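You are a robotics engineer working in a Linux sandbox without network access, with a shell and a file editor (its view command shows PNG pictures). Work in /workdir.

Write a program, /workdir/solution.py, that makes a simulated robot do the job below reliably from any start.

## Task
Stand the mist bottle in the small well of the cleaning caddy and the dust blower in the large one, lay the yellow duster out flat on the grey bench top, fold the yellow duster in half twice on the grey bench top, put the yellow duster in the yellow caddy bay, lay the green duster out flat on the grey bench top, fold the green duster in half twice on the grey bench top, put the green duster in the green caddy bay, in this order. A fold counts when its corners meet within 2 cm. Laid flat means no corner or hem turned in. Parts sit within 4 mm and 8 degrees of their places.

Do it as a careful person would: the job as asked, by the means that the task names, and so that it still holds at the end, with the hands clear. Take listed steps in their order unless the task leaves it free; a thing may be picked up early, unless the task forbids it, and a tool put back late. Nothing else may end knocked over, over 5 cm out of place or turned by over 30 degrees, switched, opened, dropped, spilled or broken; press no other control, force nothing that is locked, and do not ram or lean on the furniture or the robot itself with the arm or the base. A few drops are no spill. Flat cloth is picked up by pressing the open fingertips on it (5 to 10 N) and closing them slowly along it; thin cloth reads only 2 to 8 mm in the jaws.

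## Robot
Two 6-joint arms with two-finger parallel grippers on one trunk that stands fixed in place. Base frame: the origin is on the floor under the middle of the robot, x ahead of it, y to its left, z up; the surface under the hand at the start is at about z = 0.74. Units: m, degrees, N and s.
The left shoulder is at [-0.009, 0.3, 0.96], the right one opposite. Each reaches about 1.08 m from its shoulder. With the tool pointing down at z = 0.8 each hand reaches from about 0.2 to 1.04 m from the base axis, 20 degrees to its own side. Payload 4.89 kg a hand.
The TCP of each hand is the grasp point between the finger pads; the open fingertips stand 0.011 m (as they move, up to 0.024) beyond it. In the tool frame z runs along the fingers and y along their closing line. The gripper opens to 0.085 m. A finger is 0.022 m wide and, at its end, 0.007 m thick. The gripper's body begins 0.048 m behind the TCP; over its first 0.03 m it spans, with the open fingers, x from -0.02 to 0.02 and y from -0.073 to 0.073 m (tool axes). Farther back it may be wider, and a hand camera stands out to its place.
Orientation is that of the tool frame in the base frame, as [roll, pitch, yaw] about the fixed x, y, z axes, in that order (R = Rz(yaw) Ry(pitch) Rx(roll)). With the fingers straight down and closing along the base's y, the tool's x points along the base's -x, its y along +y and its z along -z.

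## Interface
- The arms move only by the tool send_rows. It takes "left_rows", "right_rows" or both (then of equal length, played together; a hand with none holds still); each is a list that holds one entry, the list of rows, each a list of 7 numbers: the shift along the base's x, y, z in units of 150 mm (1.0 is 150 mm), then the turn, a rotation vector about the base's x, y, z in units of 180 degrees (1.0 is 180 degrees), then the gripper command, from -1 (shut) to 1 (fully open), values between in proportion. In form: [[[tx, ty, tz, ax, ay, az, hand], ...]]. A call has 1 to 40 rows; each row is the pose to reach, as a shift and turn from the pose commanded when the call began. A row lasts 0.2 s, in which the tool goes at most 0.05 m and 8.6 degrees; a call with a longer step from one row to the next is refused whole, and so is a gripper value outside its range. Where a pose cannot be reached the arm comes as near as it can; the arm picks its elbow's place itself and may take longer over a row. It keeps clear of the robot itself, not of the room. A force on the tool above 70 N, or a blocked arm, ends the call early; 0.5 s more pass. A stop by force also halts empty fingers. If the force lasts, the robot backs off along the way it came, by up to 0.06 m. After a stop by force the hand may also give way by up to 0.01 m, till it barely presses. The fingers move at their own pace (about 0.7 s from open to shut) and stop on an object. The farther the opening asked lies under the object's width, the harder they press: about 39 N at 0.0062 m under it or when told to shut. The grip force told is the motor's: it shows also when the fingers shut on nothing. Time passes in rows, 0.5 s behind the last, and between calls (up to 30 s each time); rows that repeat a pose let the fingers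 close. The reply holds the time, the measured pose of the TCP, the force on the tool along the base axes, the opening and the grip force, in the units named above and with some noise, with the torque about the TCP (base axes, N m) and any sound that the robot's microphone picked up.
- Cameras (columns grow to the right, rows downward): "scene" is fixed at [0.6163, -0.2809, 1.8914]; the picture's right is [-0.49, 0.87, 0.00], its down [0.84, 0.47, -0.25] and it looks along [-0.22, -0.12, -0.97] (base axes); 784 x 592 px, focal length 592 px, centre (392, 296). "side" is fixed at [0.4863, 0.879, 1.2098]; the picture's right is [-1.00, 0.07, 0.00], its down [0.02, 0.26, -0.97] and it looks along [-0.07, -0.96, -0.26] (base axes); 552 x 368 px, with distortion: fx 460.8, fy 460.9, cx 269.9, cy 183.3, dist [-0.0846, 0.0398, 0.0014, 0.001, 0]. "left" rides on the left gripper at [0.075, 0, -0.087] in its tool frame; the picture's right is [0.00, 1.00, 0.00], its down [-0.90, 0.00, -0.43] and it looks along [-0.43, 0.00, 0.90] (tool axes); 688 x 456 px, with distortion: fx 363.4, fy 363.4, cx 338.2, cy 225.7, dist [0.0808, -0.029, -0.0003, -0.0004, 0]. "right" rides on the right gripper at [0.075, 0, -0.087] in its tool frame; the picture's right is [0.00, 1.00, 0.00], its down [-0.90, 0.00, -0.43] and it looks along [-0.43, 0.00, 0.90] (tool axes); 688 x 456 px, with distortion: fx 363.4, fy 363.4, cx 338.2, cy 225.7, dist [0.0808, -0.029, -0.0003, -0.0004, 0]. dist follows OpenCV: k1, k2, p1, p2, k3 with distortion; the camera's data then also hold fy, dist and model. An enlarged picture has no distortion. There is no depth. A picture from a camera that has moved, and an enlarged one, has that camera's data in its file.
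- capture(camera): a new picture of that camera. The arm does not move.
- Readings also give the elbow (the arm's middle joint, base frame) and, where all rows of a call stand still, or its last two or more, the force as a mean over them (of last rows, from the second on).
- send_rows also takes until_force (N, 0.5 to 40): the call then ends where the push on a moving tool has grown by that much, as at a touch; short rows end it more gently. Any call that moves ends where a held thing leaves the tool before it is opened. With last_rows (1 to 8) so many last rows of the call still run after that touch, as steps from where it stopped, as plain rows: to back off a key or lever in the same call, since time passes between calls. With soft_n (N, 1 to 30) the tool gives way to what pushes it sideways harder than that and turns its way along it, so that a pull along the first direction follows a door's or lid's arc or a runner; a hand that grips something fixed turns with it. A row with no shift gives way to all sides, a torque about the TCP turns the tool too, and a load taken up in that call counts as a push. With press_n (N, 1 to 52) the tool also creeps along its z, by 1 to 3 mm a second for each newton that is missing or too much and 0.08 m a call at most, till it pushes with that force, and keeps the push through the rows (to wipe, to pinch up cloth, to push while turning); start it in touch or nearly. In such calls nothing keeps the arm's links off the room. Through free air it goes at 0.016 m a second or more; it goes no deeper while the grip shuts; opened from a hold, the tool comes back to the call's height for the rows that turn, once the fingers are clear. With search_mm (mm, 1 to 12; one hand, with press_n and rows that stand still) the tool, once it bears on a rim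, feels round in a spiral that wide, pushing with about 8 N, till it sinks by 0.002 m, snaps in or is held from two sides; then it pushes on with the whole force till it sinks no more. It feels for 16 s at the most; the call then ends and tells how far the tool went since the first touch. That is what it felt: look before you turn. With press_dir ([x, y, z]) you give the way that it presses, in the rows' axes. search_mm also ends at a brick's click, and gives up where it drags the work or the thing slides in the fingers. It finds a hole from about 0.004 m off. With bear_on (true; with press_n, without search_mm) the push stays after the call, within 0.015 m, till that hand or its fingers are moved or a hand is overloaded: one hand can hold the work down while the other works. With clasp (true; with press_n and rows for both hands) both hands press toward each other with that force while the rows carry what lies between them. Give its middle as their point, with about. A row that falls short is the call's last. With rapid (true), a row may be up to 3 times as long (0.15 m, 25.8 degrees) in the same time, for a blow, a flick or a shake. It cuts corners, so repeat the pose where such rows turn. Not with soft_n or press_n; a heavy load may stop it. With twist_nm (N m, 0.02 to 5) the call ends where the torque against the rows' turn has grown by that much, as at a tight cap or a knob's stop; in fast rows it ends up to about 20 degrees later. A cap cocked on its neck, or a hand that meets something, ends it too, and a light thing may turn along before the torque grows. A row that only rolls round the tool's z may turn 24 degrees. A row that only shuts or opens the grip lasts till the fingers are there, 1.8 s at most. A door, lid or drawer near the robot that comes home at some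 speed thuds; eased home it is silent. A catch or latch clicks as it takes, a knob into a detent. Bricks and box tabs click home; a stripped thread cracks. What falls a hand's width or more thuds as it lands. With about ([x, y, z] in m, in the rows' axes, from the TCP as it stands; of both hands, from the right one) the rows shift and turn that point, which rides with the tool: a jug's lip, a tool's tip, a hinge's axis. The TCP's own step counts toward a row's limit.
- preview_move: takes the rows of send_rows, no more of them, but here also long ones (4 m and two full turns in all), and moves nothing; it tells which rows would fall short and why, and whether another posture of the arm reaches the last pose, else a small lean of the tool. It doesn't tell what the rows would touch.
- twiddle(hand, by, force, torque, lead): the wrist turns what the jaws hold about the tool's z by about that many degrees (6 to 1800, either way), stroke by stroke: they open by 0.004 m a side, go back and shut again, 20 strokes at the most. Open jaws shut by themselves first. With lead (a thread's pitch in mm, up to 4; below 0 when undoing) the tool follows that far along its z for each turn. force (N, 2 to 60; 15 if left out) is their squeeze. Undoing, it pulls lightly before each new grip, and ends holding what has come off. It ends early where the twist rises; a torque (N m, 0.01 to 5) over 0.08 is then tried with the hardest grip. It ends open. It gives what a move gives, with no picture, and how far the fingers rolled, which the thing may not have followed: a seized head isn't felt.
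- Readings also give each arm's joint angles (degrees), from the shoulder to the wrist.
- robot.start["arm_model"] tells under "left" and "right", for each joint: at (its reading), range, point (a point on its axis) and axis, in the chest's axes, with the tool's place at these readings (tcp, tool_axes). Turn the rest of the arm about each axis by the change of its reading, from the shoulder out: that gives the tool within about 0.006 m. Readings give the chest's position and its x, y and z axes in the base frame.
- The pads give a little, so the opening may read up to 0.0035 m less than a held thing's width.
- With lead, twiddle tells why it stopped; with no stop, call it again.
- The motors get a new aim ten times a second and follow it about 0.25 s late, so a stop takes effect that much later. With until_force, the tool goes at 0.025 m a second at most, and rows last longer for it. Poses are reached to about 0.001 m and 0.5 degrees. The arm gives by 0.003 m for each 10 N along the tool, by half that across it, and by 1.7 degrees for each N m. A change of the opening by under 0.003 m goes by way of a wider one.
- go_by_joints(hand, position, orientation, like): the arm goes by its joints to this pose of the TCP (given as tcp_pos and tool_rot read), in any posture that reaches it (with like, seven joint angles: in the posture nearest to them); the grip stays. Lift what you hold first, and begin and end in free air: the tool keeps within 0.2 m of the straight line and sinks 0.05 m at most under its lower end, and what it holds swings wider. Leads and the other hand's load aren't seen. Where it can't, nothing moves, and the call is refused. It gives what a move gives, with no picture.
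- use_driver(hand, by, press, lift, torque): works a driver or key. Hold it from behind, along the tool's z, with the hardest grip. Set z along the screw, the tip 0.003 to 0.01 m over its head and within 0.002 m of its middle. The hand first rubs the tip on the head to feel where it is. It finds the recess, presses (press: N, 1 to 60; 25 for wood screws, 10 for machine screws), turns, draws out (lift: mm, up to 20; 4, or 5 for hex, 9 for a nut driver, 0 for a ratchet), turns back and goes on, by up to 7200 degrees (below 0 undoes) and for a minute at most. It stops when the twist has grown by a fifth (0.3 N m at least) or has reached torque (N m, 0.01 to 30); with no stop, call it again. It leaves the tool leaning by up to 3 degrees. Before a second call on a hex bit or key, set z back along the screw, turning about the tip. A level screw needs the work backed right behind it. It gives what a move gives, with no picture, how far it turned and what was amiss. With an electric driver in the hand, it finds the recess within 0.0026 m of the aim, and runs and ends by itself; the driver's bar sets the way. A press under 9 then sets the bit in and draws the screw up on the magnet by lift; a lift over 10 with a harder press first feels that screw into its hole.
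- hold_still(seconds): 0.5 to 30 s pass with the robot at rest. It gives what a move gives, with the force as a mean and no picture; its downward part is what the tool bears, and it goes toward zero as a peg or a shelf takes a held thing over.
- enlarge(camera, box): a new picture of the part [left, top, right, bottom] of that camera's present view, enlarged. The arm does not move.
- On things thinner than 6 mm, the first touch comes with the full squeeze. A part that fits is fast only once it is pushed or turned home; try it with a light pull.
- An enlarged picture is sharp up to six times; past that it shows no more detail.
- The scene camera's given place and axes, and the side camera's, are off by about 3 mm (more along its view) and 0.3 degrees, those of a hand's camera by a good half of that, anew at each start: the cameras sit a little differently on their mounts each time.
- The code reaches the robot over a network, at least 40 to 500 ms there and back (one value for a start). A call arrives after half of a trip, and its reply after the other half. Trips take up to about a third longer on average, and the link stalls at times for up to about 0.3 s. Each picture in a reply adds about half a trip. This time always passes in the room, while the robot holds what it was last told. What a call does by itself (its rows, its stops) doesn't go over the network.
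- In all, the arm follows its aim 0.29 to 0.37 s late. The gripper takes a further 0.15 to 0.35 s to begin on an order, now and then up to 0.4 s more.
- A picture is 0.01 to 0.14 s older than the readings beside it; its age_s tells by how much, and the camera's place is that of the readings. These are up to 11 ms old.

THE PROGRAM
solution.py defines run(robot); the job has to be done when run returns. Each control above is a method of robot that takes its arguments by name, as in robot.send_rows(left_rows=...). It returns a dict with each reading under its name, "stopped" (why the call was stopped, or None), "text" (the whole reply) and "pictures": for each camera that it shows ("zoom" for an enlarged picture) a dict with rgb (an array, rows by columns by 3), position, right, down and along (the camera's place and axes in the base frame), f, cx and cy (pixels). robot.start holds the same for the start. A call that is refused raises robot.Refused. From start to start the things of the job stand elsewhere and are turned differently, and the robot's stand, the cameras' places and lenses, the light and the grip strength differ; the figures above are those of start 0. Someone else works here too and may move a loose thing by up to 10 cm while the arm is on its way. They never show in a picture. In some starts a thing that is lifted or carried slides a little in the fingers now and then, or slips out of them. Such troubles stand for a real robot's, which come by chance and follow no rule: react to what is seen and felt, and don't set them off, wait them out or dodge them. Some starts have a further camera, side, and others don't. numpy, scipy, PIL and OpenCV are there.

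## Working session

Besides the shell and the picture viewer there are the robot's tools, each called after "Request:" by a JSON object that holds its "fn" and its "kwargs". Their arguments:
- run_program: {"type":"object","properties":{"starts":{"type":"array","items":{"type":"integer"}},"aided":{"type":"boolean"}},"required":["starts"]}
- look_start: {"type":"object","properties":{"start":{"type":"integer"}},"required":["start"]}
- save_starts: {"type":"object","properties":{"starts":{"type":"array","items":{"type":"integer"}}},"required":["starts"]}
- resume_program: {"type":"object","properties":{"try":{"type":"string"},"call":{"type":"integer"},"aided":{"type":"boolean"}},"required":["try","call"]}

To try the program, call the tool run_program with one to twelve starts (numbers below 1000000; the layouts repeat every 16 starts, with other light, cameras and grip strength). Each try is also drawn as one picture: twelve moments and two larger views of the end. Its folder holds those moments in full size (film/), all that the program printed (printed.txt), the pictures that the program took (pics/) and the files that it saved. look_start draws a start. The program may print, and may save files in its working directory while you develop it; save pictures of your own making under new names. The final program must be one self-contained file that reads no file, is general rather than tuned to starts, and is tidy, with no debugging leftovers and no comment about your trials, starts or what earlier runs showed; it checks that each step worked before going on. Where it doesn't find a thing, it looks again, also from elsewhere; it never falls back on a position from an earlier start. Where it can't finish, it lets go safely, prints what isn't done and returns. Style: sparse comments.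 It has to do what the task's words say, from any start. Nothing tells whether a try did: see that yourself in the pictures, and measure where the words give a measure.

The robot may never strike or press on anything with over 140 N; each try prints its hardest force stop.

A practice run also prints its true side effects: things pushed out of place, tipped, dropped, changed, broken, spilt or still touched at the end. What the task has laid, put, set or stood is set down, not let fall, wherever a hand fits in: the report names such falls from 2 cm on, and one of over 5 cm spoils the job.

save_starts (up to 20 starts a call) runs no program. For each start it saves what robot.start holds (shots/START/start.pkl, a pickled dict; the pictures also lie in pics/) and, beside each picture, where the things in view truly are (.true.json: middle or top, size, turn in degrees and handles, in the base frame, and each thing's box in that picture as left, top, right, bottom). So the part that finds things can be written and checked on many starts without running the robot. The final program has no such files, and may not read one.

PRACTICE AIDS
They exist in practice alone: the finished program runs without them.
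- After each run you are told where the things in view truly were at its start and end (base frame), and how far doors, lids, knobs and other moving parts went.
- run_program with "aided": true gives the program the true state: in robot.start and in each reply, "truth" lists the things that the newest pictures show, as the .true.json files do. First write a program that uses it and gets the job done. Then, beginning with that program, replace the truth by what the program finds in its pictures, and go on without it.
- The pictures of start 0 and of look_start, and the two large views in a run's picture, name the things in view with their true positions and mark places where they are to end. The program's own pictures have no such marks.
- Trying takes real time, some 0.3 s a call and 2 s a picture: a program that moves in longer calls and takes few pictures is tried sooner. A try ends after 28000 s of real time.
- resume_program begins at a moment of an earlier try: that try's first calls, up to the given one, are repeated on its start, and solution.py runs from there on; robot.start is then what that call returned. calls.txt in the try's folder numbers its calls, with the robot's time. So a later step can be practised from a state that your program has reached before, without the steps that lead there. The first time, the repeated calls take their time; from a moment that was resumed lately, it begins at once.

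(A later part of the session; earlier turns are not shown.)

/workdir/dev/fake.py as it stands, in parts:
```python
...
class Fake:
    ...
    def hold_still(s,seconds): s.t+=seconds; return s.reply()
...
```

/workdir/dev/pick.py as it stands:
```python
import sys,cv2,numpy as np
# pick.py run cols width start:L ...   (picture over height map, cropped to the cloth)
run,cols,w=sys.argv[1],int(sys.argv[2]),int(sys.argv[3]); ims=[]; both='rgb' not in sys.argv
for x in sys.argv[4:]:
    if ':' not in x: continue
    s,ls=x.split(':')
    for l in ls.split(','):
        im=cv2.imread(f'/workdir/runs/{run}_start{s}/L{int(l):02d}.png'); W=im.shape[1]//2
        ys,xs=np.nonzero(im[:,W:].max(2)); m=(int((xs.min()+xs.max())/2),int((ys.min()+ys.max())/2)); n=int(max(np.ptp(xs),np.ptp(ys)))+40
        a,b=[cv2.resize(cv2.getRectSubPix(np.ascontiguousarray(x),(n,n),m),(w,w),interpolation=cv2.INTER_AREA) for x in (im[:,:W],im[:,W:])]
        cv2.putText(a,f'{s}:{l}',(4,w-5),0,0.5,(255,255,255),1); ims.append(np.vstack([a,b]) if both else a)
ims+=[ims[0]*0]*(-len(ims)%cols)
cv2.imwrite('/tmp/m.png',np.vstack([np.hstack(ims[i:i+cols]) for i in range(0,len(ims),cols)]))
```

```bash
cd /workdir; for f in runs/024_start2{08,11,13}/log.txt; do grep -h -A5 'FOLD' $f | grep -E 'FOLD|pressed left|pinched left' | cut -c1-150; done | head -40; cat dev/hands.py; cat dev/job.py; cat dev/dbg.py
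```

```text
[358|779|c135] FOLD 1
[368|789|c138] pressed left [0.8502, 0.1228, 0.7646] [179.9, -7.6, 91.0] F[0.1, -0.47, 7.98] w=0.0404 ff=1.0
[380|826|c140] pinched left [0.8507, 0.123, 0.7663] [179.8, -7.8, 90.8] F[-1.13, -0.41, 10.44] w=0.0022 ff=29.5
[404|893|c150] FOLD 2
[414|906|c152] pressed left [0.861, 0.0453, 0.7596] [-179.9, 16.0, 106.4] F[-0.63, 1.03, 5.79] w=0.0708 ff=2.1
[427|959|c154] pinched left [0.86, 0.0473, 0.7676] [179.7, 16.3, 106.3] F[0.23, -0.25, 1.41] w=0.0046 ff=29.8
[848|2338|c321] FOLD 1
[858|2347|c323] pressed left [0.8593, 0.1445, 0.7641] [179.9, 0.1, 92.6] F[-0.13, -0.01, 4.27] w=0.04 ff=0.7
[868|2375|c325] pinched left [0.8592, 0.1441, 0.7657] [179.8, 0.0, 92.6] F[0.17, -0.23, 2.31] w=0.0024 ff=29.8
[893|2437|c335] FOLD 2
[905|2450|c338] pressed left [0.8511, 0.045, 0.76] [-179.9, 15.9, 108.3] F[-0.52, 0.64, 5.71] w=0.0709 ff=1.6
[919|2504|c340] pinched left [0.8507, 0.0461, 0.7677] [-180.0, 16.5, 108.1] F[-0.69, -1.89, 8.35] w=0.0038 ff=30.0
[408|1008|c187] FOLD 1
[416|1018|c189] pressed left [0.8688, 0.0989, 0.765] [-179.6, 7.9, 84.4] F[-0.59, 0.47, 4.17] w=0.0408 ff=1.4
[427|1057|c191] pinched left [0.8698, 0.0982, 0.7679] [-180.0, 7.8, 84.3] F[0.24, -0.13, 1.27] w=0.0022 ff=29.8
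[449|1127|c201] FOLD 2
[460|1143|c204] pressed left [0.8579, 0.0013, 0.7606] [179.9, -24.2, -71.3] F[-0.56, 1.14, 5.5] w=0.0709 ff=2.2
[473|1196|c206] pinched left [0.8565, 0.0034, 0.7681] [-180.0, -24.1, -71.1] F[0.05, 0.03, 1.03] w=0.0031 ff=29.5
[708|2017|c315] FOLD 1
[718|2027|c317] pressed left [0.8369, 0.0883, 0.7648] [179.8, 8.0, 91.2] F[-0.4, 0.84, 4.62] w=0.0412 ff=1.0
[730|2058|c319] pinched left [0.8373, 0.0882, 0.7667] [179.5, 8.2, 91.2] F[0.41, 0.05, 2.23] w=0.0022 ff=29.8
[752|2118|c329] FOLD 2
[764|2132|c332] pressed left [0.8633, -0.0069, 0.7591] [-179.9, 8.1, 104.0] F[-1.21, 0.36, 5.58] w=0.0708 ff=1.7
[776|2173|c334] pinched left [0.8633, -0.0063, 0.7677] [179.9, 8.2, 103.9] F[0.17, -0.08, 0.39] w=0.0043 ff=30.0
[413|928|c159] FOLD 1
[422|938|c161] pressed left [0.8579, 0.1226, 0.7635] [-180.0, 0.2, -91.7] F[-1.06, 0.53, 5.69] w=0.0407 ff=1.9
[439|1001|c163] pinched left [0.8587, 0.1218, 0.7706] [-179.4, 0.1, -91.7] F[0.64, -0.04, 5.5] w=0.0028 ff=15.9
[462|1068|c173] FOLD 2
[474|1088|c176] pressed left [0.8477, 0.0428, 0.7591] [180.0, 7.9, 110.0] F[-0.66, 0.41, 5.64] w=0.0712 ff=1.9
[493|1176|c178] pinched left [0.8472, 0.0428, 0.7687] [179.8, 7.9, 110.0] F[0.03, -0.87, 1.62] w=0.0053 ff=6.3
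[1000|2447|c396] FOLD 1
[1012|2460|c399] pressed left [0.8396, 0.1653, 0.7637] [-180.0, -0.1, 98.5] F[-1.54, 0.13, 8.56] w=0.0407 ff=1.6
[1022|2497|c401] pinched left [0.8398, 0.1646, 0.7658] [179.7, -0.1, 98.5] F[0.43, -0.21, 1.59] w=0.0025 ff=36.7
[1047|2566|c411] FOLD 2
[1058|2591|c414] pressed left [0.8565, 0.0385, 0.7592] [-179.9, 7.9, 106.9] F[-1.01, 0.77, 5.74] w=0.0707 ff=2.1
[1064|2622|c415] pinched left [0.8566, 0.0389, 0.7673] [179.6, 8.0, 106.8] F[-0.92, -0.25, 8.56] w=0.0042 ff=37.3
from sight import *  #D
PARTS = (BOTTLE, BLOWER)
EYE, GAZE = vec(0.075, 0, -0.087), unit(vec(-0.43, 0, 0.9))


class Mishap(Exception):
    pass


def easy(hand, p, R):
    """Whether the arm takes this pose with room to spare, well ahead of the trunk."""
    joints, span, roll = wrist(hand, p, R)
    return 0.25 < span < 0.8 and -150 < roll < 160 and joints[:, 0].min() > 0.17


class Hands:
    """Moves that keep clear of the room and of the other arm."""

    def __init__(self, arms):
        self.a, self.mid = arms, 0.0
        self.room = Room(behind=[block((-0.72, 0), (1, 4), 0, 3)])

    def rest(self, hand):
        return [(vec(0.56, self.mid + 0.44 * SIDE[hand], 1.0), down(), 1.0)]

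    def clearance(self, ways, start=None, load=None, without=()):
        """The least room that is left on these ways; load gives the balls that a hand carries."""
        def gaps(row):
            balls = [np.vstack([body(h, p, R, (g + 1) * 0.0425), placed((load or {}).get(h, np.zeros((0, 4))), p, R)])
                     for h, (p, R, g) in zip(SIDE, row)]
            return np.r_[gap(*balls) - 0.008, [0.82 - stretch(h, p, R)[0] for h, (p, R, _) in zip(SIDE, row)],
                         self.room.gaps(np.vstack(balls), without)]

        now = {h: self.a.pose(h) for h in SIDE}
        poses = self.a.rows({h: ways.get(h, []) for h in SIDE}, 0.25, start or now)
        tight = 0 if start else np.minimum(0, gaps(now.values()) - 0.003)
        self.why = lambda: min(((g.min(), int(g.argmin()), row[0][0], row[1][0]) for row in zip(*poses.values()) for g in [gaps(row) - tight]), key=lambda x: x[0])  #D
        return min(((gaps(row) - tight).min() for row in zip(*poses.values())), default=1.0)

    def route(self, goals, start=None):
        """The clearance and the waypoints of a way to each hand's goals: up first, then round the other arm."""
        best = None
        for aside, height in ((0, 0.84), (0.1, 0.86), (0, 0.95), (0.2, 0.95)):
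            ways = {}
            for h, points in goals.items():
                (here, R, _), (q, S, g) = start[h] if start else self.a.pose(h), points[0]
                p, step = at(here, max(here[2], height)), vec(0, aside * SIDE[h], 0)
                q = at(q, max(q[2], height)) + step
                roll, half = stretch(h, q, S)[1] - stretch(h, p, R)[1], (p + step + q) / 2
                ways[h] = [(p, reaching(h, p, R, 0.812)) if p[2] > here[2] + 0.005 else (),
                           (p + step, reaching(h, p + step, R, 0.812)) if aside and p[2] < 0.99 else (),
                           (half, reaching(h, half, R @ turn(UP, -SIDE[h] * roll / 2), 0.812), g) if abs(roll) > 140 else (),
                           (q, reaching(h, q, S, 0.812), g), *(points if norm(q - points[0][0]) > 0.001 else [(), *points[1:]])]
            clear = self.clearance(ways, start)
            if not best or clear > best[0] + 0.002:
                best = clear, ways
            if clear > 0:
                break
        return best

    def travel(self, goals, **options):
        clear, ways = self.route(goals)
        if clear < 0: self.clearance(ways); log('TIGHT', self.why())  #D
        stopped = self.a.move(ways, **options)
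        short = max(norm(self.a.pos(h) - points[-1][0]) for h, points in goals.items())
        if stopped or short > 0.012:
            raise Mishap(stopped or 'out of reach')


class Lookout(Hands):
    """Finds the things on the bench and keeps the model of the room up to date."""

    def __init__(self, arms):
        super().__init__(arms)
        self.caddy = self.near = self.wall = None
        self.guesses, self.heaps, self.stocktakes = {part: [] for part in PARTS}, {}, 0
        self.chance = np.random.default_rng(0)

    def overview(self):
        """Four pictures of the bench from high up, each time from somewhat elsewhere."""
        shift, pictures = (0, 0.07, -0.07)[self.stocktakes % 3], []
        self.stocktakes += 1
        for ys in ((0.33, -0.3), (0.03, -0.58)):
            self.travel({h: [(vec(0.345 + abs(shift) / 3, y + shift, 1.2), down(), 1.0)] for h, y in zip(SIDE, ys)}, hold=2)
            pictures += [self.a.see(h).balanced() for h in SIDE]
        return pictures

    def take_stock(self):
        pictures = self.overview()
        self.place_caddy(*find_caddy(pictures))
        if not self.wall:
            self.place_walls(*find_walls(pictures))
        self.place_tub(pictures)
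        response, basket = find_basket(pictures)
        if response > 0.35:
            yaw = heading(basket.R[:, 0])
            self.room['basket'] = [block(basket.p, np.add(BASKET, 0.02), yaw, BASKET_TOP + 0.005),
                                   block(basket.p, np.subtract(BASKET, 0.06), yaw, BASKET_TOP + 0.035)]
            self.room['beyond'] = [block((self.wall + 0.16, basket.p[1] + 0.64), (1, 1), 0, 3)]
            self.mid = min(0.0, basket.p[1] - 0.329)
        for part in PARTS:
            self.place_part(part, [pose for _, pose in part.search(pictures)[:2]])
        self.heaps = {colour: find_heap(pictures, colour, basket.p if response > 0.35 else None) for colour in BAYS}
        log('stock', 'wall', self.wall, 'basket', response, basket.p, 'mid', self.mid, self.heaps, {p.name: [(g.p, g.R[:, 2]) for g in v] for p, v in self.guesses.items()})  #D

    def place_caddy(self, quality, pose):
        log('caddy', quality, pose.p, heading(pose.R[:, 0]))  #D
        if quality < 0.4:
            raise Mishap('the caddy is out of sight')
        self.caddy, yaw = pose, heading(pose.R[:, 0])
        self.near = max((pose.p + pose.R @ vec(BAY[0], y, 0))[0] for y in (-0.135, 0.135)) + 0.001
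        self.room['caddy'] = [wall for colour in BAYS for wall in frame(self.bay(colour), BAY, yaw, RIM, 0.004)]
        self.room['caddy'] += [block(pose.p + pose.R @ at(PLATE, 0), 2 * np.array(PLATE[2:4]), yaw, PLATE[6])]
        self.room['caddy'] += [block(self.well(part), (0, 0), 0, RIM, part.radius + 0.005) for part in PARTS]

    def place_walls(self, response, ahead, right):
        if response < 0.3:
            raise Mishap('the wall is out of sight')
        self.wall = ahead
        self.room['walls'] = [block((ahead + 0.5, 0), (1, 4), 0, 3), block((0, right - 0.5), (4, 1), 0, 3)]

    def place_tub(self, pictures):
        response, tub = find_tub(pictures)
        log('tub', response, tub.p, heading(tub.R[:, 0]))  #D
        if response > 0.3:
            self.room['tub'] = frame(tub.p, np.add(TUB, 0.004), heading(tub.R[:, 0]), TUB_TOP, 0.019)

    def place_part(self, part, poses):
        self.guesses[part] = poses
        self.room[part.name] = part.blocks(poses[0]) if poses else []

    def bay(self, colour):
        return at(self.caddy.p + self.caddy.R @ BAYS[colour], FLOOR)

    def well(self, part):
        return at(self.caddy.p + self.caddy.R @ part.well, FLOOR)

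    def check_caddy(self, pictures):
        """Find the caddy anew, and shift each picture's camera so that they all agree on its place."""
        found = CADDY.fit(pictures, self.caddy, (0.003, 0.003, 0, 0, 0, 0.015))
        self.place_caddy(*(found if found[0] > 0.5 else max(found, find_caddy(pictures), key=lambda x: x[0])))
        for picture in pictures if len(pictures) > 1 else ():
            _, seen = CADDY.fit([picture], self.caddy, (0.002, 0.002, 0.002, 0, 0, 0.008))
            R = self.caddy.R @ seen.R.T
            log('  register', _, (seen.p - self.caddy.p) * 1000, heading(R[:, 0]))  #D
            picture.pos, picture.axes = self.caddy.p + R @ (picture.pos - seen.p), picture.axes @ R.T

    def views(self, hand, target, other):
        """(cost, two poses) from which a hand sees a point from two sides, past the balls of the other arm."""
        found = []
        for yaw, pitch in itertools.product(range(-180, 180, 15), (32, 48)):
            R = down(yaw, pitch - 25.5)
            eye = target - R @ GAZE * 0.3
            p = eye - R @ EYE
            if easy(hand, p, R):
                balls = body(hand, p, R, 0.085)
                line = np.c_[np.linspace(eye, target - R @ GAZE * 0.06, 13), np.full(13, 0.01)]
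                if self.room.gap(balls) > 0.02 and gap(balls, other) > 0.035:
                    hidden = gap(line, other) < 0 or self.room.gap(line) < 0
                    found.append((hidden + (48 - pitch) / 60 + 0.2 * self.chance.random(), yaw, stretch(hand, p, R)[1], (p, R, 1.0)))
        pairs = [(a[0] + b[0] + abs(abs(wrap(a[1] - b[1])) - 80) / 50 + degrees(a[3][1] @ self.a.rot(hand).T) / 300, a[3], b[3])
                 for a, b in itertools.permutations(found, 2) if abs(a[2] - b[2]) < 140 and abs(wrap(a[1] - b[1])) > 40]
        return sorted(pairs, key=lambda pair: pair[0])

    def inspect(self, target, holder=None):
        """Two close pictures of a point; a hand that holds something stays where it is."""
        options = []
        for hand in SIDE.keys() - {holder}:
            p, R, _ = self.a.pose(holder) if holder else self.rest(OTHER[hand])[0]
            options += [(*pair, hand) for pair in self.views(hand, target, body(OTHER[hand], p, R, 0.05))[:16]]
        for _, first, second, hand in sorted(options, key=lambda option: option[0]):
            goals = {h: [first] if h == hand else self.rest(h) for h in SIDE if h != holder}
            there = {h: goals[h][0] if h in goals else self.a.pose(h) for h in SIDE}
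            if self.route({hand: [second]}, there)[0] > 0 and self.route(goals)[0] > 0:
                self.travel(goals, hold=2)
                pictures = [self.a.see(hand).balanced()]
                self.travel({hand: [second]}, hold=2)
                log('inspect', hand, _, first[0], second[0])  #D
                return pictures + [self.a.see(hand).balanced()]
        raise Mishap('no view within reach')
from seat import *  #D
from cloth import *  #D


class Job(Seating, Laundry):
    def steps(self):
        """What is to be done, in order; each step tells whether it worked."""
        for part in PARTS:
            yield f'standing the {part.name} in its well', functools.partial(self.seat, part)
        for colour in BAYS:
            yield f'laying out, folding and stowing the {colour} duster', functools.partial(self.launder, colour)
        for part in PARTS:
            yield f'the last check of the {part.name}', functools.partial(self.seat, part)

    def withdraw(self):
        self.let_go()
        self.a.move(self.route({h: self.rest(h) for h in SIDE})[1])


@guarded  #D
def run(robot):
    job = Job(Arms(robot))
    steps = list(job.steps())
    try:
        while steps:
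            log('STEP', steps[0][0].split()[-2 if 'duster' in steps[0][0] else -1 if 'last' in steps[0][0] else 3])  #D
            if not steps[0][1]():
                break
            steps.pop(0)
    finally:
        job.withdraw()
        log('END', len(steps))  #D
        for name, _ in steps:
            print('Not done:', name)
import sys,os,re,time,json,pickle
sys.path.insert(0,'/workdir/dev')
from lib import *
import lib
_f=None; T0=time.time(); CALLS=[0]; NOW=[0.0]
def start_no():
    m=re.search(r'start(\d+)',os.getcwd()); return int(m.group(1)) if m else 0
def fmt(x):
    if isinstance(x,np.ndarray): return np.array2string(x,precision=3,suppress_small=True,separator=',').replace(' ','').replace('\n','')
    if isinstance(x,(float,np.floating)): return f'{x:.4g}'
    if isinstance(x,(list,tuple)): return '('+' '.join(map(fmt,x))+')'
    if isinstance(x,dict): return '{'+' '.join(f'{k}:{fmt(v)}' for k,v in x.items())+'}'
    return str(x)
def log(*a):
    global _f
    if _f is None: _f=open('log.txt','a')
    print(f'[{NOW[0]:.0f}|{time.time()-T0:.0f}|c{CALLS[0]}]',*map(fmt,a),file=_f,flush=True)
KNOWN=('stops so far','time_s','left_','right_','chest','left joints allow','right joints allow')
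TRUTH=[None]
def note(self,r):
    CALLS[0]+=1
    if 'truth' in r: TRUTH[0]=r['truth']
    if 'left_tcp_pos' in r:
        self.now=r; NOW[0]=r['time_s']
        for l in r['text'].split('\n'):
            if not l.startswith(KNOWN) and 'as much as was asked' not in l and l.strip(): log('   note:',l[:200])
    return r
lib.Arms.note=note
def thing(name,truth=None):
    return next((t for t in (truth or TRUTH[0] or []) if t['name']==name),None)
def state(a,h):
    r=a.now; return f"{h} {r[h+'_tcp_pos']} {r[h+'_tool_rot']} F{r.get(h+'_mean force',r[h+'_force'])} w={r[h+'_grip_width']} ff={r[h+'_finger_force']}"
def save(name,rgb): cv2.imwrite(name,rgb[...,::-1])
def load(f):
    d=json.load(open(f[:-4]+'.json')); d['rgb']=cv2.imread(f)[...,::-1].copy(); return Picture(d)
def draw(r,marks=(),top=0.03,ticks=True):
    col=cv2.applyColorMap(np.clip(r.height/top*255,0,255).astype(np.uint8),cv2.COLORMAP_TURBO)[...,::-1].copy()
    col[~r.sure]=col[~r.sure]//2; col[~r.mask]=0
    im=r.rgb.copy(); g=r.grid
    if ticks:
        for x in np.arange(0,1.2,0.05):
            for y in np.arange(-1,1,0.05):
                u=g.cell(vec(x,y)).astype(int); cv2.circle(im,tuple(map(int,u)),1,(255,0,0),-1)
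                if abs(x)<1e-6: cv2.putText(im,f'{y:.2f}',(int(u[0])-14,12),0,0.35,(255,0,0))
                if abs(y)<1e-6: cv2.putText(im,f'{x:.2f}',(2,int(u[1])+4),0,0.35,(255,0,0))
    for m in marks:
        if m[0]=='o': cv2.circle(im,tuple(map(int,g.cell(m[1]))),5,m[2],1)
        if m[0]=='l': cv2.line(im,tuple(map(int,g.cell(m[1]))),tuple(map(int,g.cell(m[2]))),m[3],2)
        if m[0]=='t': cv2.putText(im,m[2],tuple(map(int,g.cell(m[1]))),0,0.7,(0,0,255),2)
        if m[0]=='T': cv2.putText(im,m[2],tuple(map(int,g.cell(m[1]))),0,0.9,(0,0,255),2)
    return np.hstack([im,col])

def guarded(f):
    def run(robot):
        try: f(robot)
        except Exception:
            import traceback
            log('CRASH',traceback.format_exc())
            if os.environ.get('FAKE'): raise
            print('crash, see log')
    return run

def peeker(robot,a):
    n=[0]
    def peek(points=None):
        cam='side' if 'side' in robot.start['pictures'] else 'scene'
        pic=Picture(robot.start['pictures'][cam]); c=at(a.pos('right')+vec(0,0.04,0),0.84) if points is None else points
        uv=pic.project(c); H,W=pic.rgb.shape[:2]; w=0.22*pic.f[0]/norm(c-pic.pos); h=w*H/W
        m=np.clip(uv,[w,h],[W-w,H-h]); box=[int(x) for x in (m[0]-w,m[1]-h,m[0]+w,m[1]+h)]
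        n[0]+=1; save(f'P{n[0]:02d}.png',a.note(robot.enlarge(camera=cam,box=box))['pictures']['zoom']['rgb'])
    return peek


def true_pose(part):
    t=thing(part.name)
    return t and ('TRUE',np.array(t['centre']),t.get('tilt'))
SHOTS=[0]
def shot(shape,pictures,pose):
    out=[]
    for s in shape.sightings(pictures,pose):
        s.marks(shape,pose); im=s.view.rgb.copy(); c=s.canvas
        im[(c!=np.roll(c,1,0))|(c!=np.roll(c,1,1))]=(255,0,255); out.append(im)
    SHOTS[0]+=1; save(f'S{SHOTS[0]:02d}.png',np.hstack(out))
```

```bash
cd /workdir; cp solution.py dev/exp025.txt; cat > solution.py <<'E'
import time
def run(robot):
    t=time.time(); robot.hold_still(seconds=12)
    open('log.txt','w').write(f'{t:.0f} {time.time():.0f}\n')
E
```

```text
(no output)
```

Request:
{"fn": "run_program", "kwargs": {"starts": [252], "aided": true}}

```text
start 252: the program ran to its end; ended at 13 s after 1 calls; force stops 0; side effects: none; picture: runs/026_start252/film.png
truly, at the start (base frame, m): mist bottle middle [0.425, 0.108, 0.766], turned -68.0 degrees; dust blower middle [0.509, 0.191, 0.799], turned 46.0 degrees; yellow duster middle [0.595, -0.363, 0.765]; grey bench top top [0.598, -0.077, 0.74], turned -90.0 degrees; yellow caddy bay top [0.534, -0.042, 0.744], turned -90.0 degrees; green duster middle [0.438, -0.389, 0.762]; green caddy bay top [0.341, -0.042, 0.744], turned -90.0 degrees; cleaning caddy middle [0.438, -0.005, 0.753], turned -90.0 degrees; cloth tub middle [0.509, -0.383, 0.765], turned 99.0 degrees
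truly, at the end (base frame, m): mist bottle middle [0.425, 0.108, 0.766], turned -68.0 degrees; dust blower middle [0.509, 0.191, 0.799], turned 46.0 degrees; yellow duster middle [0.595, -0.363, 0.765]; grey bench top top [0.598, -0.077, 0.74], turned -90.0 degrees; yellow caddy bay top [0.534, -0.042, 0.744], turned -90.0 degrees; green duster middle [0.438, -0.389, 0.762]; green caddy bay top [0.341, -0.042, 0.744], turned -90.0 degrees; cleaning caddy middle [0.438, -0.005, 0.753], turned -90.0 degrees; cloth tub middle [0.509, -0.383, 0.765], turned 99.0 degrees
```

Request:
{"fn": "run_program", "kwargs": {"starts": [253], "aided": true}}

```text
start 253: the program ran to its end; ended at 13 s after 1 calls; force stops 0; side effects: none; picture: runs/027_start253/film.png
truly, at the start (base frame, m): mist bottle middle [0.449, -0.048, 0.796], turned 102.0 degrees; dust blower middle [0.649, -0.386, 0.799], turned -50.0 degrees; yellow duster middle [0.649, -0.582, 0.765]; grey bench top top [0.648, -0.277, 0.74], turned -90.0 degrees; yellow caddy bay top [0.585, -0.242, 0.744], turned -90.0 degrees; green duster middle [0.493, -0.611, 0.762]; green caddy bay top [0.392, -0.242, 0.744], turned -90.0 degrees; cleaning caddy middle [0.488, -0.205, 0.753], turned -90.0 degrees; cloth tub middle [0.563, -0.604, 0.765], turned 101.0 degrees
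truly, at the end (base frame, m): mist bottle middle [0.449, -0.048, 0.796], turned 102.0 degrees; dust blower middle [0.649, -0.386, 0.799], turned -50.0 degrees; yellow duster middle [0.649, -0.582, 0.765]; grey bench top top [0.648, -0.277, 0.74], turned -90.0 degrees; yellow caddy bay top [0.585, -0.242, 0.744], turned -90.0 degrees; green duster middle [0.493, -0.611, 0.762]; green caddy bay top [0.392, -0.242, 0.744], turned -90.0 degrees; cleaning caddy middle [0.488, -0.205, 0.753], turned -90.0 degrees; cloth tub middle [0.563, -0.604, 0.765], turned 101.0 degrees
```

```bash
cd /workdir; cat runs/*_start25[23]/log.txt
```

```text
1797922025 1797922031
1797922067 1797922073
```

```bash
cd /workdir; python3 - <<'E'
import glob,re,collections
R=collections.defaultdict(list)
for f in glob.glob('runs/*/log.txt'):
    L=[l for l in open(f) if re.match(r'\[\d+\|\d+\|c',l)]
    if not L: continue
    s,w,c=map(int,re.findall(r'\d+',L[-1].split(']')[0]))
    R[f.split('/')[1][:3]].append((s,w))
for k in sorted(R): print(k,len(R[k]),sum(s for s,w in R[k])//len(R[k]),round(sum(w for s,w in R[k])/max(1,sum(s for s,w in R[k])),2))
E
sed -n 1,60p runs/025_start241/log.txt | cut -c1-110
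```

```text
011 1 156 0.87
013 10 204 3.72
014 12 251 2.33
015 12 455 3.29
016 6 16 0.94
017 12 746 2.74
018 12 666 3.0
019 12 825 2.19
020 12 518 2.47
021 8 8 1.05
022 8 8 1.17
023 12 257 1.51
024 12 1078 2.85
025 12 504 3.38
[0|0|c0] STEP yellow
[7|16|c6] caddy 0.8143 [0.434,-0.103,0.74] 0.1239
[7|17|c6] walls 1 1
[7|22|c6] tub 0.6608 [0.444,-0.663,0.74] 9.597
[7|30|c6] stock wall 0.984 basket 0.7875 [0.454,0.381,0.74] mid 0 {yellow:[0.361,-0.692,0.74] green:[0.505,-0.
[24|44|c10] look L01 right area 0.2033 sides [0.042,0.134,0.182,0.165] top 0.08 wavy 0.03358 blunt [0.009,0.00
[31|59|c12] pressed right [0.3024, -0.7012, 0.7777] [-180.0, 0.0, 175.5] F[-0.19, 0.41, 2.84] w=0.045 ff=0.9
[42|123|c14] pinched right [0.3029, -0.7014, 0.7749] [-180.0, -0.1, 175.6] F[-0.12, -0.09, 2.23] w=0.0027 ff=3
[47|151|c15] lifted right [0.3012, -0.702, 1.228] [-180.0, -0.2, 175.5] F[-0.03, 0.77, 0.34] w=0.002 ff=34.2
[47|151|c15] trail right 1
[64|204|c21] look L02 right area 0.3164 sides [0.144,0.253,0.093,0.21] top 0.0495 wavy 0.0363 blunt [0.001,0.,
[64|205|c21] option 0.9566 [0.758,-0.118] [0.843,0.147] 13 0.5957
[64|205|c21] option 0.9536 [0.758,-0.118] [0.867,0.02] 13 0.5957
[64|205|c21] option 0.9354 [0.789,0.179] [0.758,-0.118] 13 0.5983
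[64|206|c21] option 0.7023 [0.758,-0.118] [0.851,0.083] 13 0.5983
[64|206|c21] option 0.6775 [0.789,0.179] [0.713,-0.069] 13 0.5983
[73|226|c24] pressed left [0.7979, 0.1047, 0.7654] [-179.8, -0.1, -172.4] F[0.11, -0.05, 4.01] w=0.0504 ff=0.1
[73|226|c24] pressed right [0.7584, -0.0755, 0.7624] [-180.0, 0.1, 179.5] F[-0.59, -0.46, 5.63] w=0.0503 ff=0.
[79|256|c26] pinched left [0.8009, 0.0812, 0.7692] [179.8, 0.0, -172.3] F[0.08, 0.28, 1.38] w=0.0036 ff=33.9
[79|256|c26] pinched right [0.7592, -0.0511, 0.7658] [-179.9, 0.0, 179.1] F[-0.14, -1.49, 6.16] w=0.0024 ff=33
[84|286|c28] taut 0.1738 pull 1.9 spin 18.31 away False 0.0035 0.0024
[89|321|c31] laid False left [0.687, 0.0839, 0.7768] [179.9, 0.1, -154.4] F[-0.4, -0.5, 1.7] w=0.0035 ff=34.1 
[97|345|c36] look L03 right area 0.3172 sides [0.122,0.245,0.114,0.207] top 0.0425 wavy 0.0197 blunt [0.004,0.
[97|345|c36] LIGHT (0.038 2.5)
[97|346|c36] option 0.886 [0.732,-0.085] [0.752,0.128] 13 0.5227
[97|347|c36] option 0.7589 [0.635,0.161] [0.639,-0.089] 13 0.5227
[97|347|c36] option 0.7536 [0.702,-0.105] [0.752,0.128] 13 0.5227
[97|348|c36] option 0.7223 [0.635,0.161] [0.657,-0.099] 13 0.5227
[97|348|c36] option 0.6294 [0.639,-0.089] [0.752,0.128] 13 0.5227
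[97|349|c36] option 0.5988 [0.711,0.141] [0.639,-0.089] 13 0.5227
[110|380|c40] pressed right [0.6984, -0.0484, 0.7658] [-180.0, 7.7, -142.3] F[0.26, -0.31, 1.9] w=0.0384 ff=0.
[110|380|c40] pressed left [0.7314, 0.0996, 0.7698] [180.0, 0.2, 148.2] F[0.19, -0.15, 1.77] w=0.0385 ff=0.8
[114|405|c42] pinched right [0.6871, -0.0336, 0.7677] [-180.0, 7.7, -142.3] F[0.66, -0.67, 3.52] w=0.0019 ff=3
[114|405|c42] pinched left [0.7218, 0.0845, 0.7701] [-179.9, 0.2, 148.3] F[0.46, 0.55, 2.85] w=0.0027 ff=33.9
[120|432|c44] taut 0.1535 pull 2.05 spin 16.03 away True 0.0025 0.0019
[126|462|c47] laid True left [0.9041, 0.0691, 0.7706] [-179.7, 3.8, 164.4] F[-0.3, 0.5, 0.2] w=0.0027 ff=33.6 
[127|468|c48] landed right [0.9048, -0.0699, 0.7682] [-179.9, 8.0, -126.7] F[-0.33, -0.23, 2.81] w=0.0019 ff=3
[127|468|c48] landed left [0.9041, 0.0693, 0.7698] [-179.7, 3.8, 164.4] F[0.18, 0.08, 1.95] w=0.0027 ff=33.5
[129|479|c49] unpinched right [0.9237, -0.0836, 0.766] [179.8, 7.9, -126.9] F[-0.3, 0.6, 3.7] w=0.0376 ff=0.7
[129|479|c49] unpinched left [0.9105, 0.0925, 0.7672] [-179.6, 4.1, 164.3] F[-0.4, -2.0, 3.0] w=0.0382 ff=0.9
[136|492|c53] look L04 right area 0.5784 sides [0.234,0.276,0.24,0.171] top 0.033 wavy 0.02517 blunt [0.013,0.
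[136|493|c53] option 1.818 [0.801,0.153] [0.683,-0.046] 13 1.501
[136|493|c53] option 1.605 [0.683,-0.046] [0.879,-0.134] 13 1.501
[147|516|c56] pressed left [0.8084, 0.1139, 0.7621] [179.8, -0.1, 173.9] F[-0.49, 0.06, 5.34] w=0.0503 ff=1.0
[147|516|c56] pressed right [0.7222, -0.0338, 0.7637] [179.8, 0.2, -71.9] F[-0.77, -0.41, 6.39] w=0.0408 ff=1.
[150|528|c57] pinched left [0.8058, 0.0902, 0.7657] [179.6, 0.2, 174.2] F[0.4, 0.5, 6.3] w=0.0032 ff=33.9
[150|528|c57] pinched right [0.7452, -0.0262, 0.7657] [180.0, 0.2, -71.8] F[-1.4, -0.8, 6.0] w=0.0022 ff=33.5
[155|552|c59] taut 0.1472 pull 1.9 spin 27.12 away False 0.0032 0.0022
[160|577|c62] laid False left [0.6974, 0.0727, 0.7731] [180.0, -0.4, -159.4] F[-0.2, -1.1, 0.2] w=0.0032 ff=34
[169|598|c67] look L05 right area 0.837 sides [0.307,0.187,0.276,0.325] top 0.0325 wavy 0.02726 blunt [0.035,0
[169|598|c67] option 2.451 [0.912,-0.13] [0.921,0.158] 13 2.38
[178|611|c70] pressed right [0.8844, -0.0997, 0.7621] [-179.9, 0.3, -138.1] F[-0.97, -0.56, 5.16] w=0.0508 ff=
[178|611|c70] pressed left [0.8916, 0.1319, 0.7622] [179.8, 0.0, 138.2] F[-1.02, 0.35, 5.22] w=0.0508 ff=1.6
[180|621|c71] pinched right [0.8682, -0.0818, 0.7656] [-179.9, 0.1, -137.8] F[0.3, -0.6, 7.1] w=0.0025 ff=33.6
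[180|621|c71] pinched left [0.8752, 0.1133, 0.7657] [179.7, 0.0, 138.0] F[0.2, 1.3, 4.4] w=0.0023 ff=33.8
[186|653|c73] taut 0.2093 pull 2.2 spin 2.667 away True 0.0023 0.0025
[192|682|c76] laid True left [0.9024, 0.0964, 0.7666] [179.9, 0.2, 140.9] F[0.4, 0.0, 0.0] w=0.0023 ff=34.3 ri
[193|689|c77] landed right [0.9037, -0.096, 0.767] [-179.7, 0.0, -135.3] F[-0.14, -0.66, 2.87] w=0.0025 ff=33.
[193|689|c77] landed left [0.9027, 0.0964, 0.7656] [-180.0, -0.2, 140.8] F[-0.2, 0.31, 2.91] w=0.0023 ff=33.9
[196|698|c78] unpinched right [0.9252, -0.1177, 0.7622] [180.0, 0.0, -135.2] F[-0.5, 1.3, 4.3] w=0.0507 ff=0.1
```

```bash
cd /workdir; python3 dev/pick.py 025 8 240 251:4,5,6,7,8,13,14,15 243:12,13,14,15 242:4,5,6,7 240:4,5,6,7,8,9,10 249:9; grep -h ' look ' runs/025_start251/log.txt | cut -c1-170 | sed -n 4,15p
```

```text
[151|561|c56] look L04 right area 0.8178 sides [0.28,0.263,0.292,0.241] top 0.0265 wavy 0.0353 blunt [0.007,0.043,0.015,0.005] keen [52.,43.,75.,76.] gaps 0.2193 0.3264
[182|637|c70] look L05 right area 0.8099 sides [0.284,0.241,0.282,0.25] top 0.0285 wavy 0.02722 blunt [0.007,0.038,0.005,0.001] keen [63.,34.,76.,69.] gaps 0.2402 0.3165
[205|705|c80] look L06 right area 0.635 sides [0.234,0.218,0.225,0.25] top 0.0315 wavy 0.01112 blunt [0.001,0.009,0.008,0.003] keen [56.,56.,67.,68.] gaps 1 0.2131
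[242|853|c97] look L07 right area 0.8389 sides [0.27,0.236,0.291,0.273] top 0.022 wavy 0.01187 blunt [0.002,0.001,0.004,0.017] keen [61.,71.,74.,70.] gaps 0.2761 0.322
[272|932|c111] look L08 right area 0.8632 sides [0.276,0.238,0.287,0.279] top 0.02 wavy 0.01452 blunt [0.001,0.001,0.001,0.011] keen [39.,62.,77.,71.] gaps 0.2947 0.3191
[302|1008|c126] look L09 right area 0.8723 sides [0.285,0.237,0.286,0.279] top 0.019 wavy 0.009365 blunt [0.001,0.001,0.002,0.004] keen [39.,66.,72.,73.] gaps 0.2848 0.31
[330|1074|c140] look L10 right area 0.8659 sides [0.284,0.235,0.284,0.28] top 0.019 wavy 0.01098 blunt [0.001,0.001,0.005,0.005] keen [38.,72.,65.,73.] gaps 0.2884 0.3158
[360|1147|c155] look L11 right area 0.8704 sides [0.287,0.235,0.285,0.278] top 0.019 wavy 0.01145 blunt [0.001,0.001,0.005,0.004] keen [43.,66.,64.,72.] gaps 0.2863 0.317
[389|1213|c169] look L12 right area 0.8718 sides [0.286,0.237,0.283,0.278] top 0.0185 wavy 0.01009 blunt [0.001,0.001,0.005,0.003] keen [43.,67.,65.,65.] gaps 0.2848 0.31
[417|1280|c183] look L13 right area 0.868 sides [0.284,0.237,0.285,0.279] top 0.0185 wavy 0.01072 blunt [0.,0.001,0.005,0.004] keen [42.,64.,66.,71.] gaps 0.2855 0.3173
[452|1392|c198] look L14 right area 0.8934 sides [0.282,0.274,0.29,0.255] top 0.025 wavy 0.02024 blunt [0.01,0.016,0.006,0.009] keen [88.,70.,65.,72.] gaps 0.2787 0.3428
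[483|1459|c212] look L15 right area 0.9674 sides [0.292,0.287,0.285,0.28] top 0.011 wavy 0.00591 blunt [0.006,0.005,0.003,0.004] keen [78.,68.,76.,72.] gaps 0.2815 0.3555
```

View /tmp/m.png

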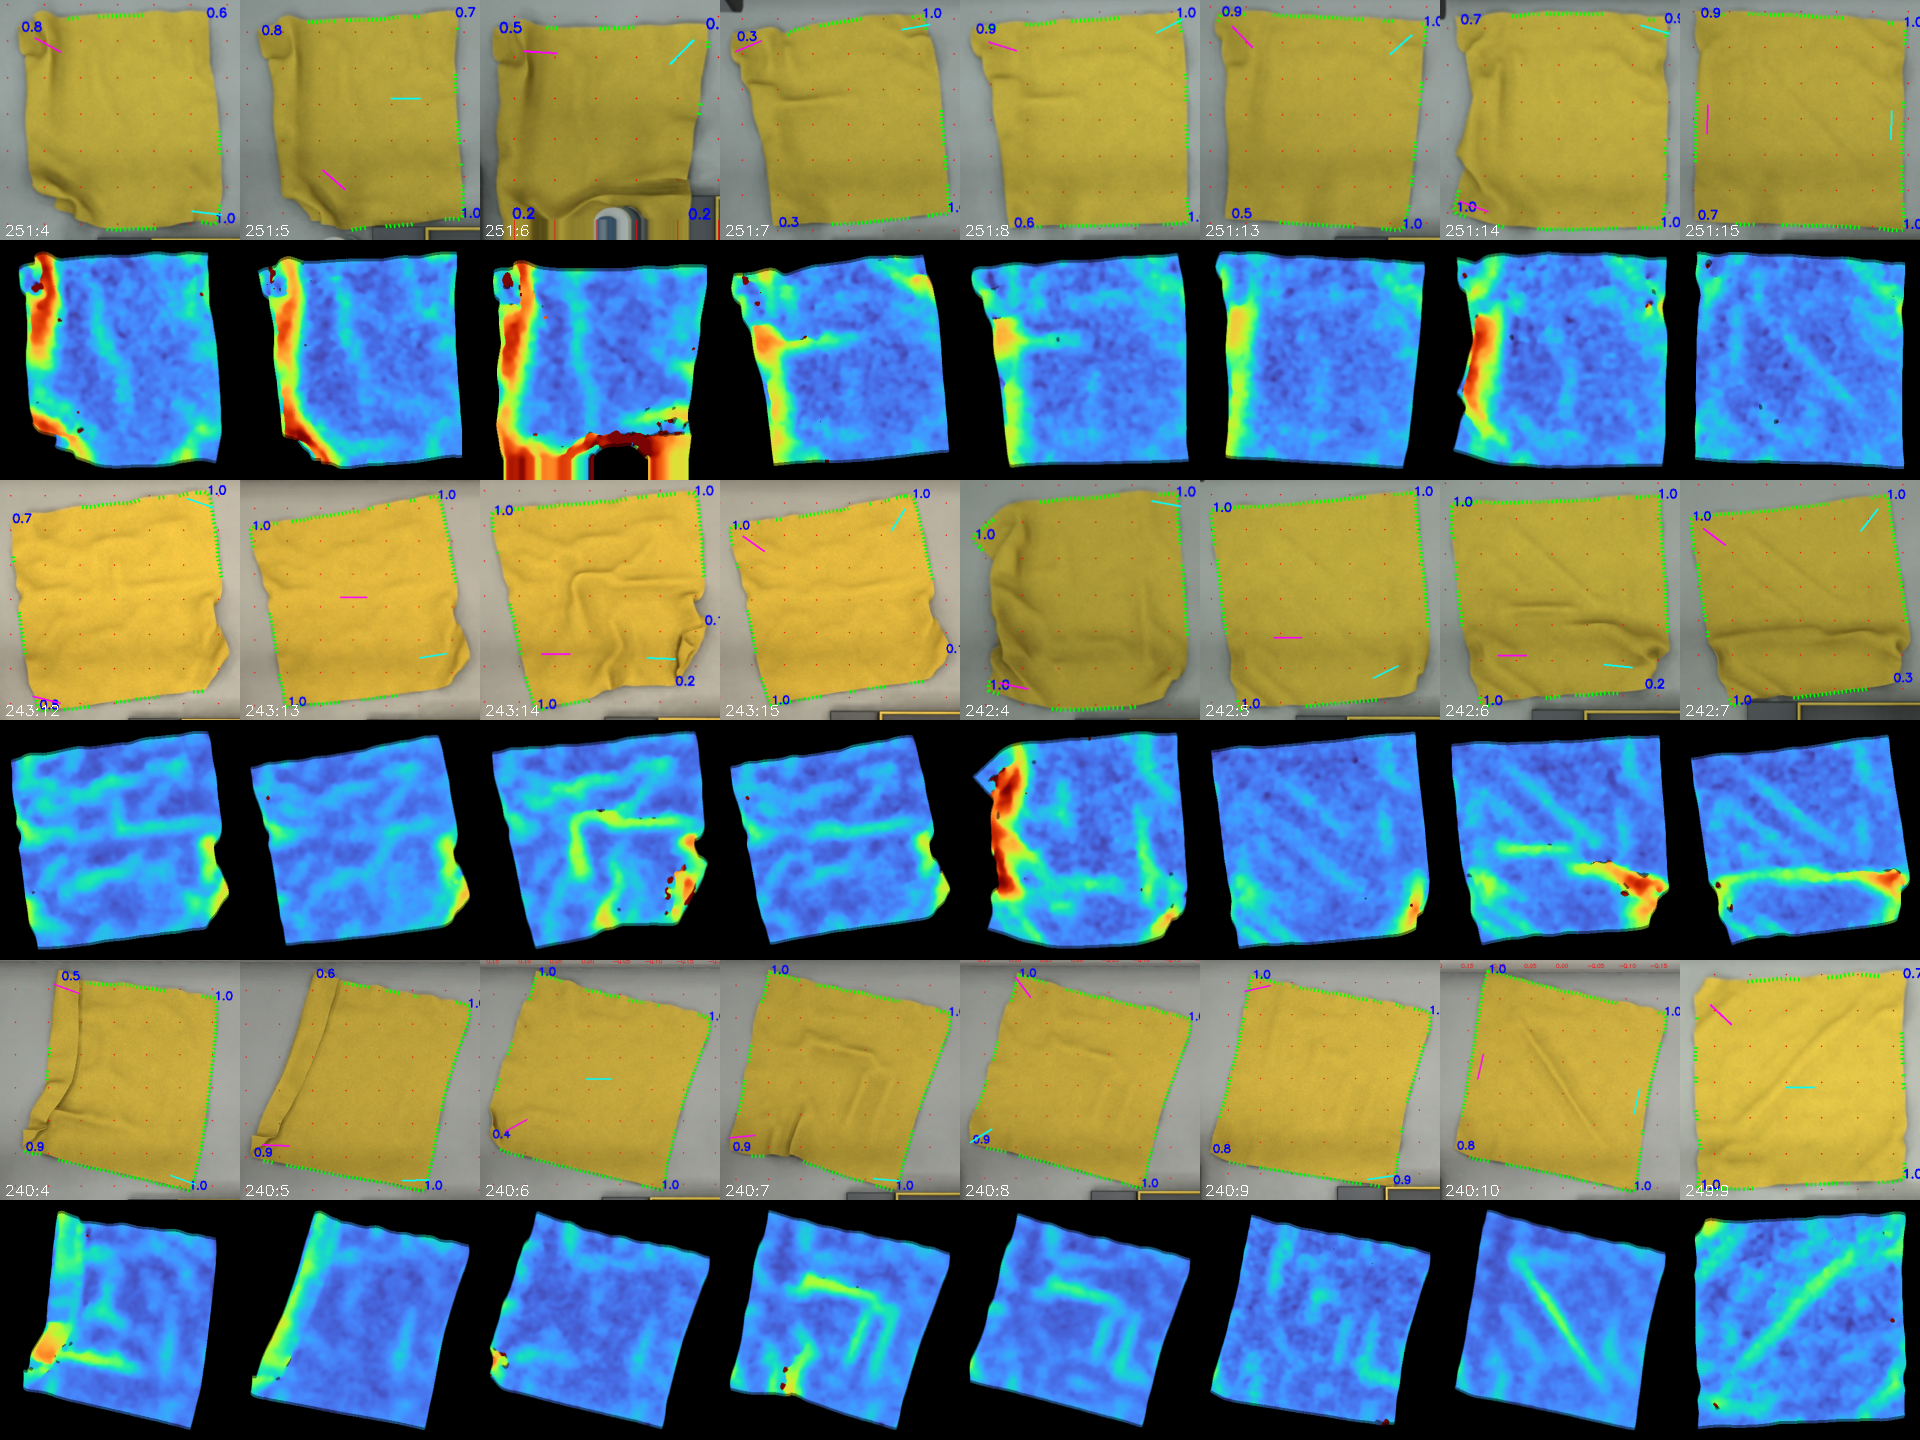

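```bash
cd /workdir; cat dev/fake.py; cp dev/cloth.py dev/cloth_025.py; grep -n "def stack_gap" -A8 dev/cloth_024.py; grep -n "def stow(" -A8 dev/cloth_024.py
```

```text
"""Kinematic stand-in for smoke tests: python3 dev/fake.py layout"""
import sys,os,pickle,json,glob,runpy,copy
sys.path.insert(0,'/workdir/dev'); os.environ['FAKE']='1'
from lib import *
L=int(sys.argv[1]); d=f'/tmp/fake/000_start{L}'; os.system(f'rm -rf {d}; mkdir -p {d}'); os.chdir(d)
class Refused(Exception): pass
class Fake:
    Refused=Refused
    def __init__(s):
        s.start=pickle.load(open(f'/workdir/shots/{L%16}/start.pkl','rb')); T={}
        for f in glob.glob(f'/workdir/shots/{L%16}/pics/*.true.json'):
            for t in json.load(open(f))['things']: T[t['name']]=t
        s.start['truth']=list(T.values()); s.cx,s.cy=T['grey bench top']['top'][:2]; s.mid=min(0,T['grey bench top']['top'][1]+0.23)
        s.p={h:np.array(s.start[h+'_tcp_pos']) for h in SIDE}; s.R={h:Rot.from_euler('xyz',s.start[h+'_tool_rot'],degrees=True).as_matrix() for h in SIDE}
        s.start['pictures']={k:v for k,v in s.start['pictures'].items()}
        s.w={h:0.085 for h in SIDE}; s.t=0; s.k=0; s.rng=np.random.default_rng(L)
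        s.tex=blur(s.rng.normal(size=(1500,1500)).astype(np.float32),1.2)*0.15+1; s.tex=np.maximum(s.tex,0.5)
    def reply(s,**kw):
        r={'stopped':None,'text':'','time_s':s.t,'pictures':{}}
        for h in SIDE:
            r.update({h+'_tcp_pos':s.p[h].round(4).tolist(),h+'_tool_rot':Rot.from_matrix(s.R[h]).as_euler('xyz',degrees=True).round(1).tolist(),h+'_force':[0,0,0],h+'_moment':[0,0,0],h+'_grip_width':max(s.w[h],0.0034),h+'_finger_force':40*(s.w[h]<0.003)})
        return {**r,**kw}
    def send_rows(s,left_rows=None,right_rows=None,**kw):
        json.dumps([left_rows,right_rows,kw]); n=set()
        for h,rows in (('left',left_rows),('right',right_rows)):
            if not rows: continue
            rows=np.array(rows[0]); n.add(len(rows)); assert 1<=len(rows)<=40 and np.abs(rows[:,6]).max()<=1
            full=np.vstack([np.zeros(7),rows]); k=3 if kw.get('rapid') else 1
            assert np.linalg.norm(np.diff(full[:,:3],axis=0),axis=1).max()*0.15<=0.0501*k,'step'
            rs=Rot.from_rotvec(full[:,3:6]*np.pi); assert np.degrees((rs[1:]*rs[:-1].inv()).magnitude()).max()<=8.61*k,'turn'
            if kw.get('until_force'): rows=rows[:max(1,len(rows)//6)]
            for r in rows:
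                p=s.p[h]+r[:3]*0.15; R=Rot.from_rotvec(r[3:6]*np.pi).as_matrix()@s.R[h]; sp,ro=stretch(h,p,R)
                if sp>0.82 or abs(ro)>175: print('  far',h,p.round(3),round(sp,3),round(ro)); break
            r=rows[-1]; s.p[h]=s.p[h]+r[:3]*0.15; s.R[h]=Rot.from_rotvec(r[3:6]*np.pi).as_matrix()@s.R[h]; s.w[h]=(r[6]+1)*0.0425
        assert len(n)==1; s.t+=0.7+0.2*n.pop()
        g=gap(*[body(h,s.p[h],s.R[h],s.w[h]) for h in SIDE])
        if g<0: print('  arms close',g,s.p)
        if kw.get('press_n'): s.k+=1
        return s.reply()
    def hold_still(s,seconds): s.t+=seconds; return s.reply()
    def pic(s,c,box=None):
        if c not in SIDE: return s.start['pictures'][c]
        R=s.R[c]; d=dict(position=s.p[c]+R@vec(.075,0,-.087),right=R@vec(0,1,0),down=R@unit(vec(-.9,0,-.43)),along=R@unit(vec(-.43,0,.9)),f=363.4,cx=338.2,cy=225.7,rgb=None)
        if box:
            k=688/(box[2]-box[0]); d.update(f=363.4*k,cx=(338.2-box[0])*k,cy=(225.7-box[1])*k)
        uv=np.stack(np.meshgrid(np.arange(688.),np.arange(456.)),-1); P=Picture(d).onto(uv,0.743)
        rng=np.random.default_rng(L*100+s.k); q=np.array([[-1,-1],[1,-1],[1,1],[-1,1]])*0.145
        q=q*(1-rng.random((4,1))*rng.choice([0.03,0.15,0.3,0.7]))+vec(s.cx+0.21,-0.02)
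        log=open('log.txt').read() if os.path.exists('log.txt') else ''; log=log[log.rfind('STEP'):]; green=log.startswith('STEP green'); log=log[max(0,log.rfind('REDO')):]
        if log.count('FOLD ')==1: q=np.array([[-1,-.5],[1,-.5],[1,.5],[-1,.5]])@turn(UP,-19)[:2,:2]*0.145+vec(s.cx+0.2,s.mid)
        if log.count('FOLD ')>=2: q=np.array([[-1,-1],[1,-1],[1,1],[-1,1]])*0.0725+vec(s.cx+0.035+0.055+0.0725,s.mid)
        if 'trail' not in log: q=np.array([way(x)[:2] for x in range(0,360,30)])*0.08+next(t['centre'][:2] for t in s.start['truth'] if t['name']==('green' if green else 'yellow')+' duster')
        if 'STOW' in log: q=np.array([[-1,-1],[1,-1],[1,1],[-1,1]])*0.07+vec(s.cx-0.16+(-0.0965 if green else 0.0965),s.cy+0.035)
        cell=lambda p:(np.asarray(p)[...,:2]+vec(0,1))*750
        m=np.zeros((1500,1500),np.uint8); cv2.fillPoly(m,[cell(q).astype(np.int32)],1)
        u=cell(P).astype(np.float32); T=cv2.remap(s.tex*m,u[...,0],u[...,1],1)[...,None]
        d['rgb']=np.clip(np.where(T>0.4,T*(vec(60,150,80) if green else vec(190,160,40)),150),0,255).astype(np.uint8); return d
    def capture(s,camera): return s.reply(pictures={camera:s.pic(camera)})
    def enlarge(s,camera,box): json.dumps(box); return s.reply(pictures={'zoom':s.pic(camera,box)})
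import job,hands
S=[Picture(d).balanced() for d in pickle.load(open(f'/workdir/dev/data/O{L%16}.pkl','rb'))]
_ov=hands.Lookout.overview
hands.Lookout.overview=lambda s:(_ov(s),S)[1]; hands.Lookout.check_caddy=lambda s,p:0
_ts=hands.Lookout.take_stock
def ts(s):
    _ts(s)
    for part in job.PARTS: s.place_part(part,[job.Pose(s.well(part),np.eye(3))])
hands.Lookout.take_stock=ts; job.Seating.seat=lambda s,p:True
f=Fake(); runpy.run_path('/workdir/solution.py')['run'](f); print('ok',L,round(f.t))
79:    def stack_gap(self):
80-        """The same after two folds."""
81-        s, d = self.measured(way(180))
82-        if d.max() < 0.12 or self.share < 0.205 or self.top > 0.05:
83-            return 1.0
84-        return float(np.hypot(max(0, 2 * d.max() + 0.006 - SIZE), max(0, 1.3 * (np.ptp(s[d > 0.7 * d.max()]) + 0.002 - SIZE / 2))))
85-
86-    def hems(self, i):
87-        runs = [self.xy[self.part(i + 3 * s, 14, s)] for s in (1, -1)]
619:    def stow(self, colour, v, opening=0.065):
620-        """Take the folded duster by its spine and lay it in its bay."""
621-        k, z = v.facing(way(180)), FELT + 0.006
622-        inner, ahead = cross(UP, unit(v.quad[(k + 1) % 4] - v.quad[k])), -self.caddy.R[:, 0]
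623-        course = functools.partial(self.laying, spin=wrap(heading(-ahead) - heading(inner)), spine=self.bay(colour) + ahead * 0.042,
624-                                   ahead=ahead, length=0.11, tilt=0, drag=0, z=TOP + 0.01)
625-        for _, plan in self.plans([[Spot(v.halfway(k, inset), inner, 20 * inset) for inset in (0.02, 0.028)]], opening, z):
626-            (hand, _), = plan.items()
627-            steps = course(plan)
```

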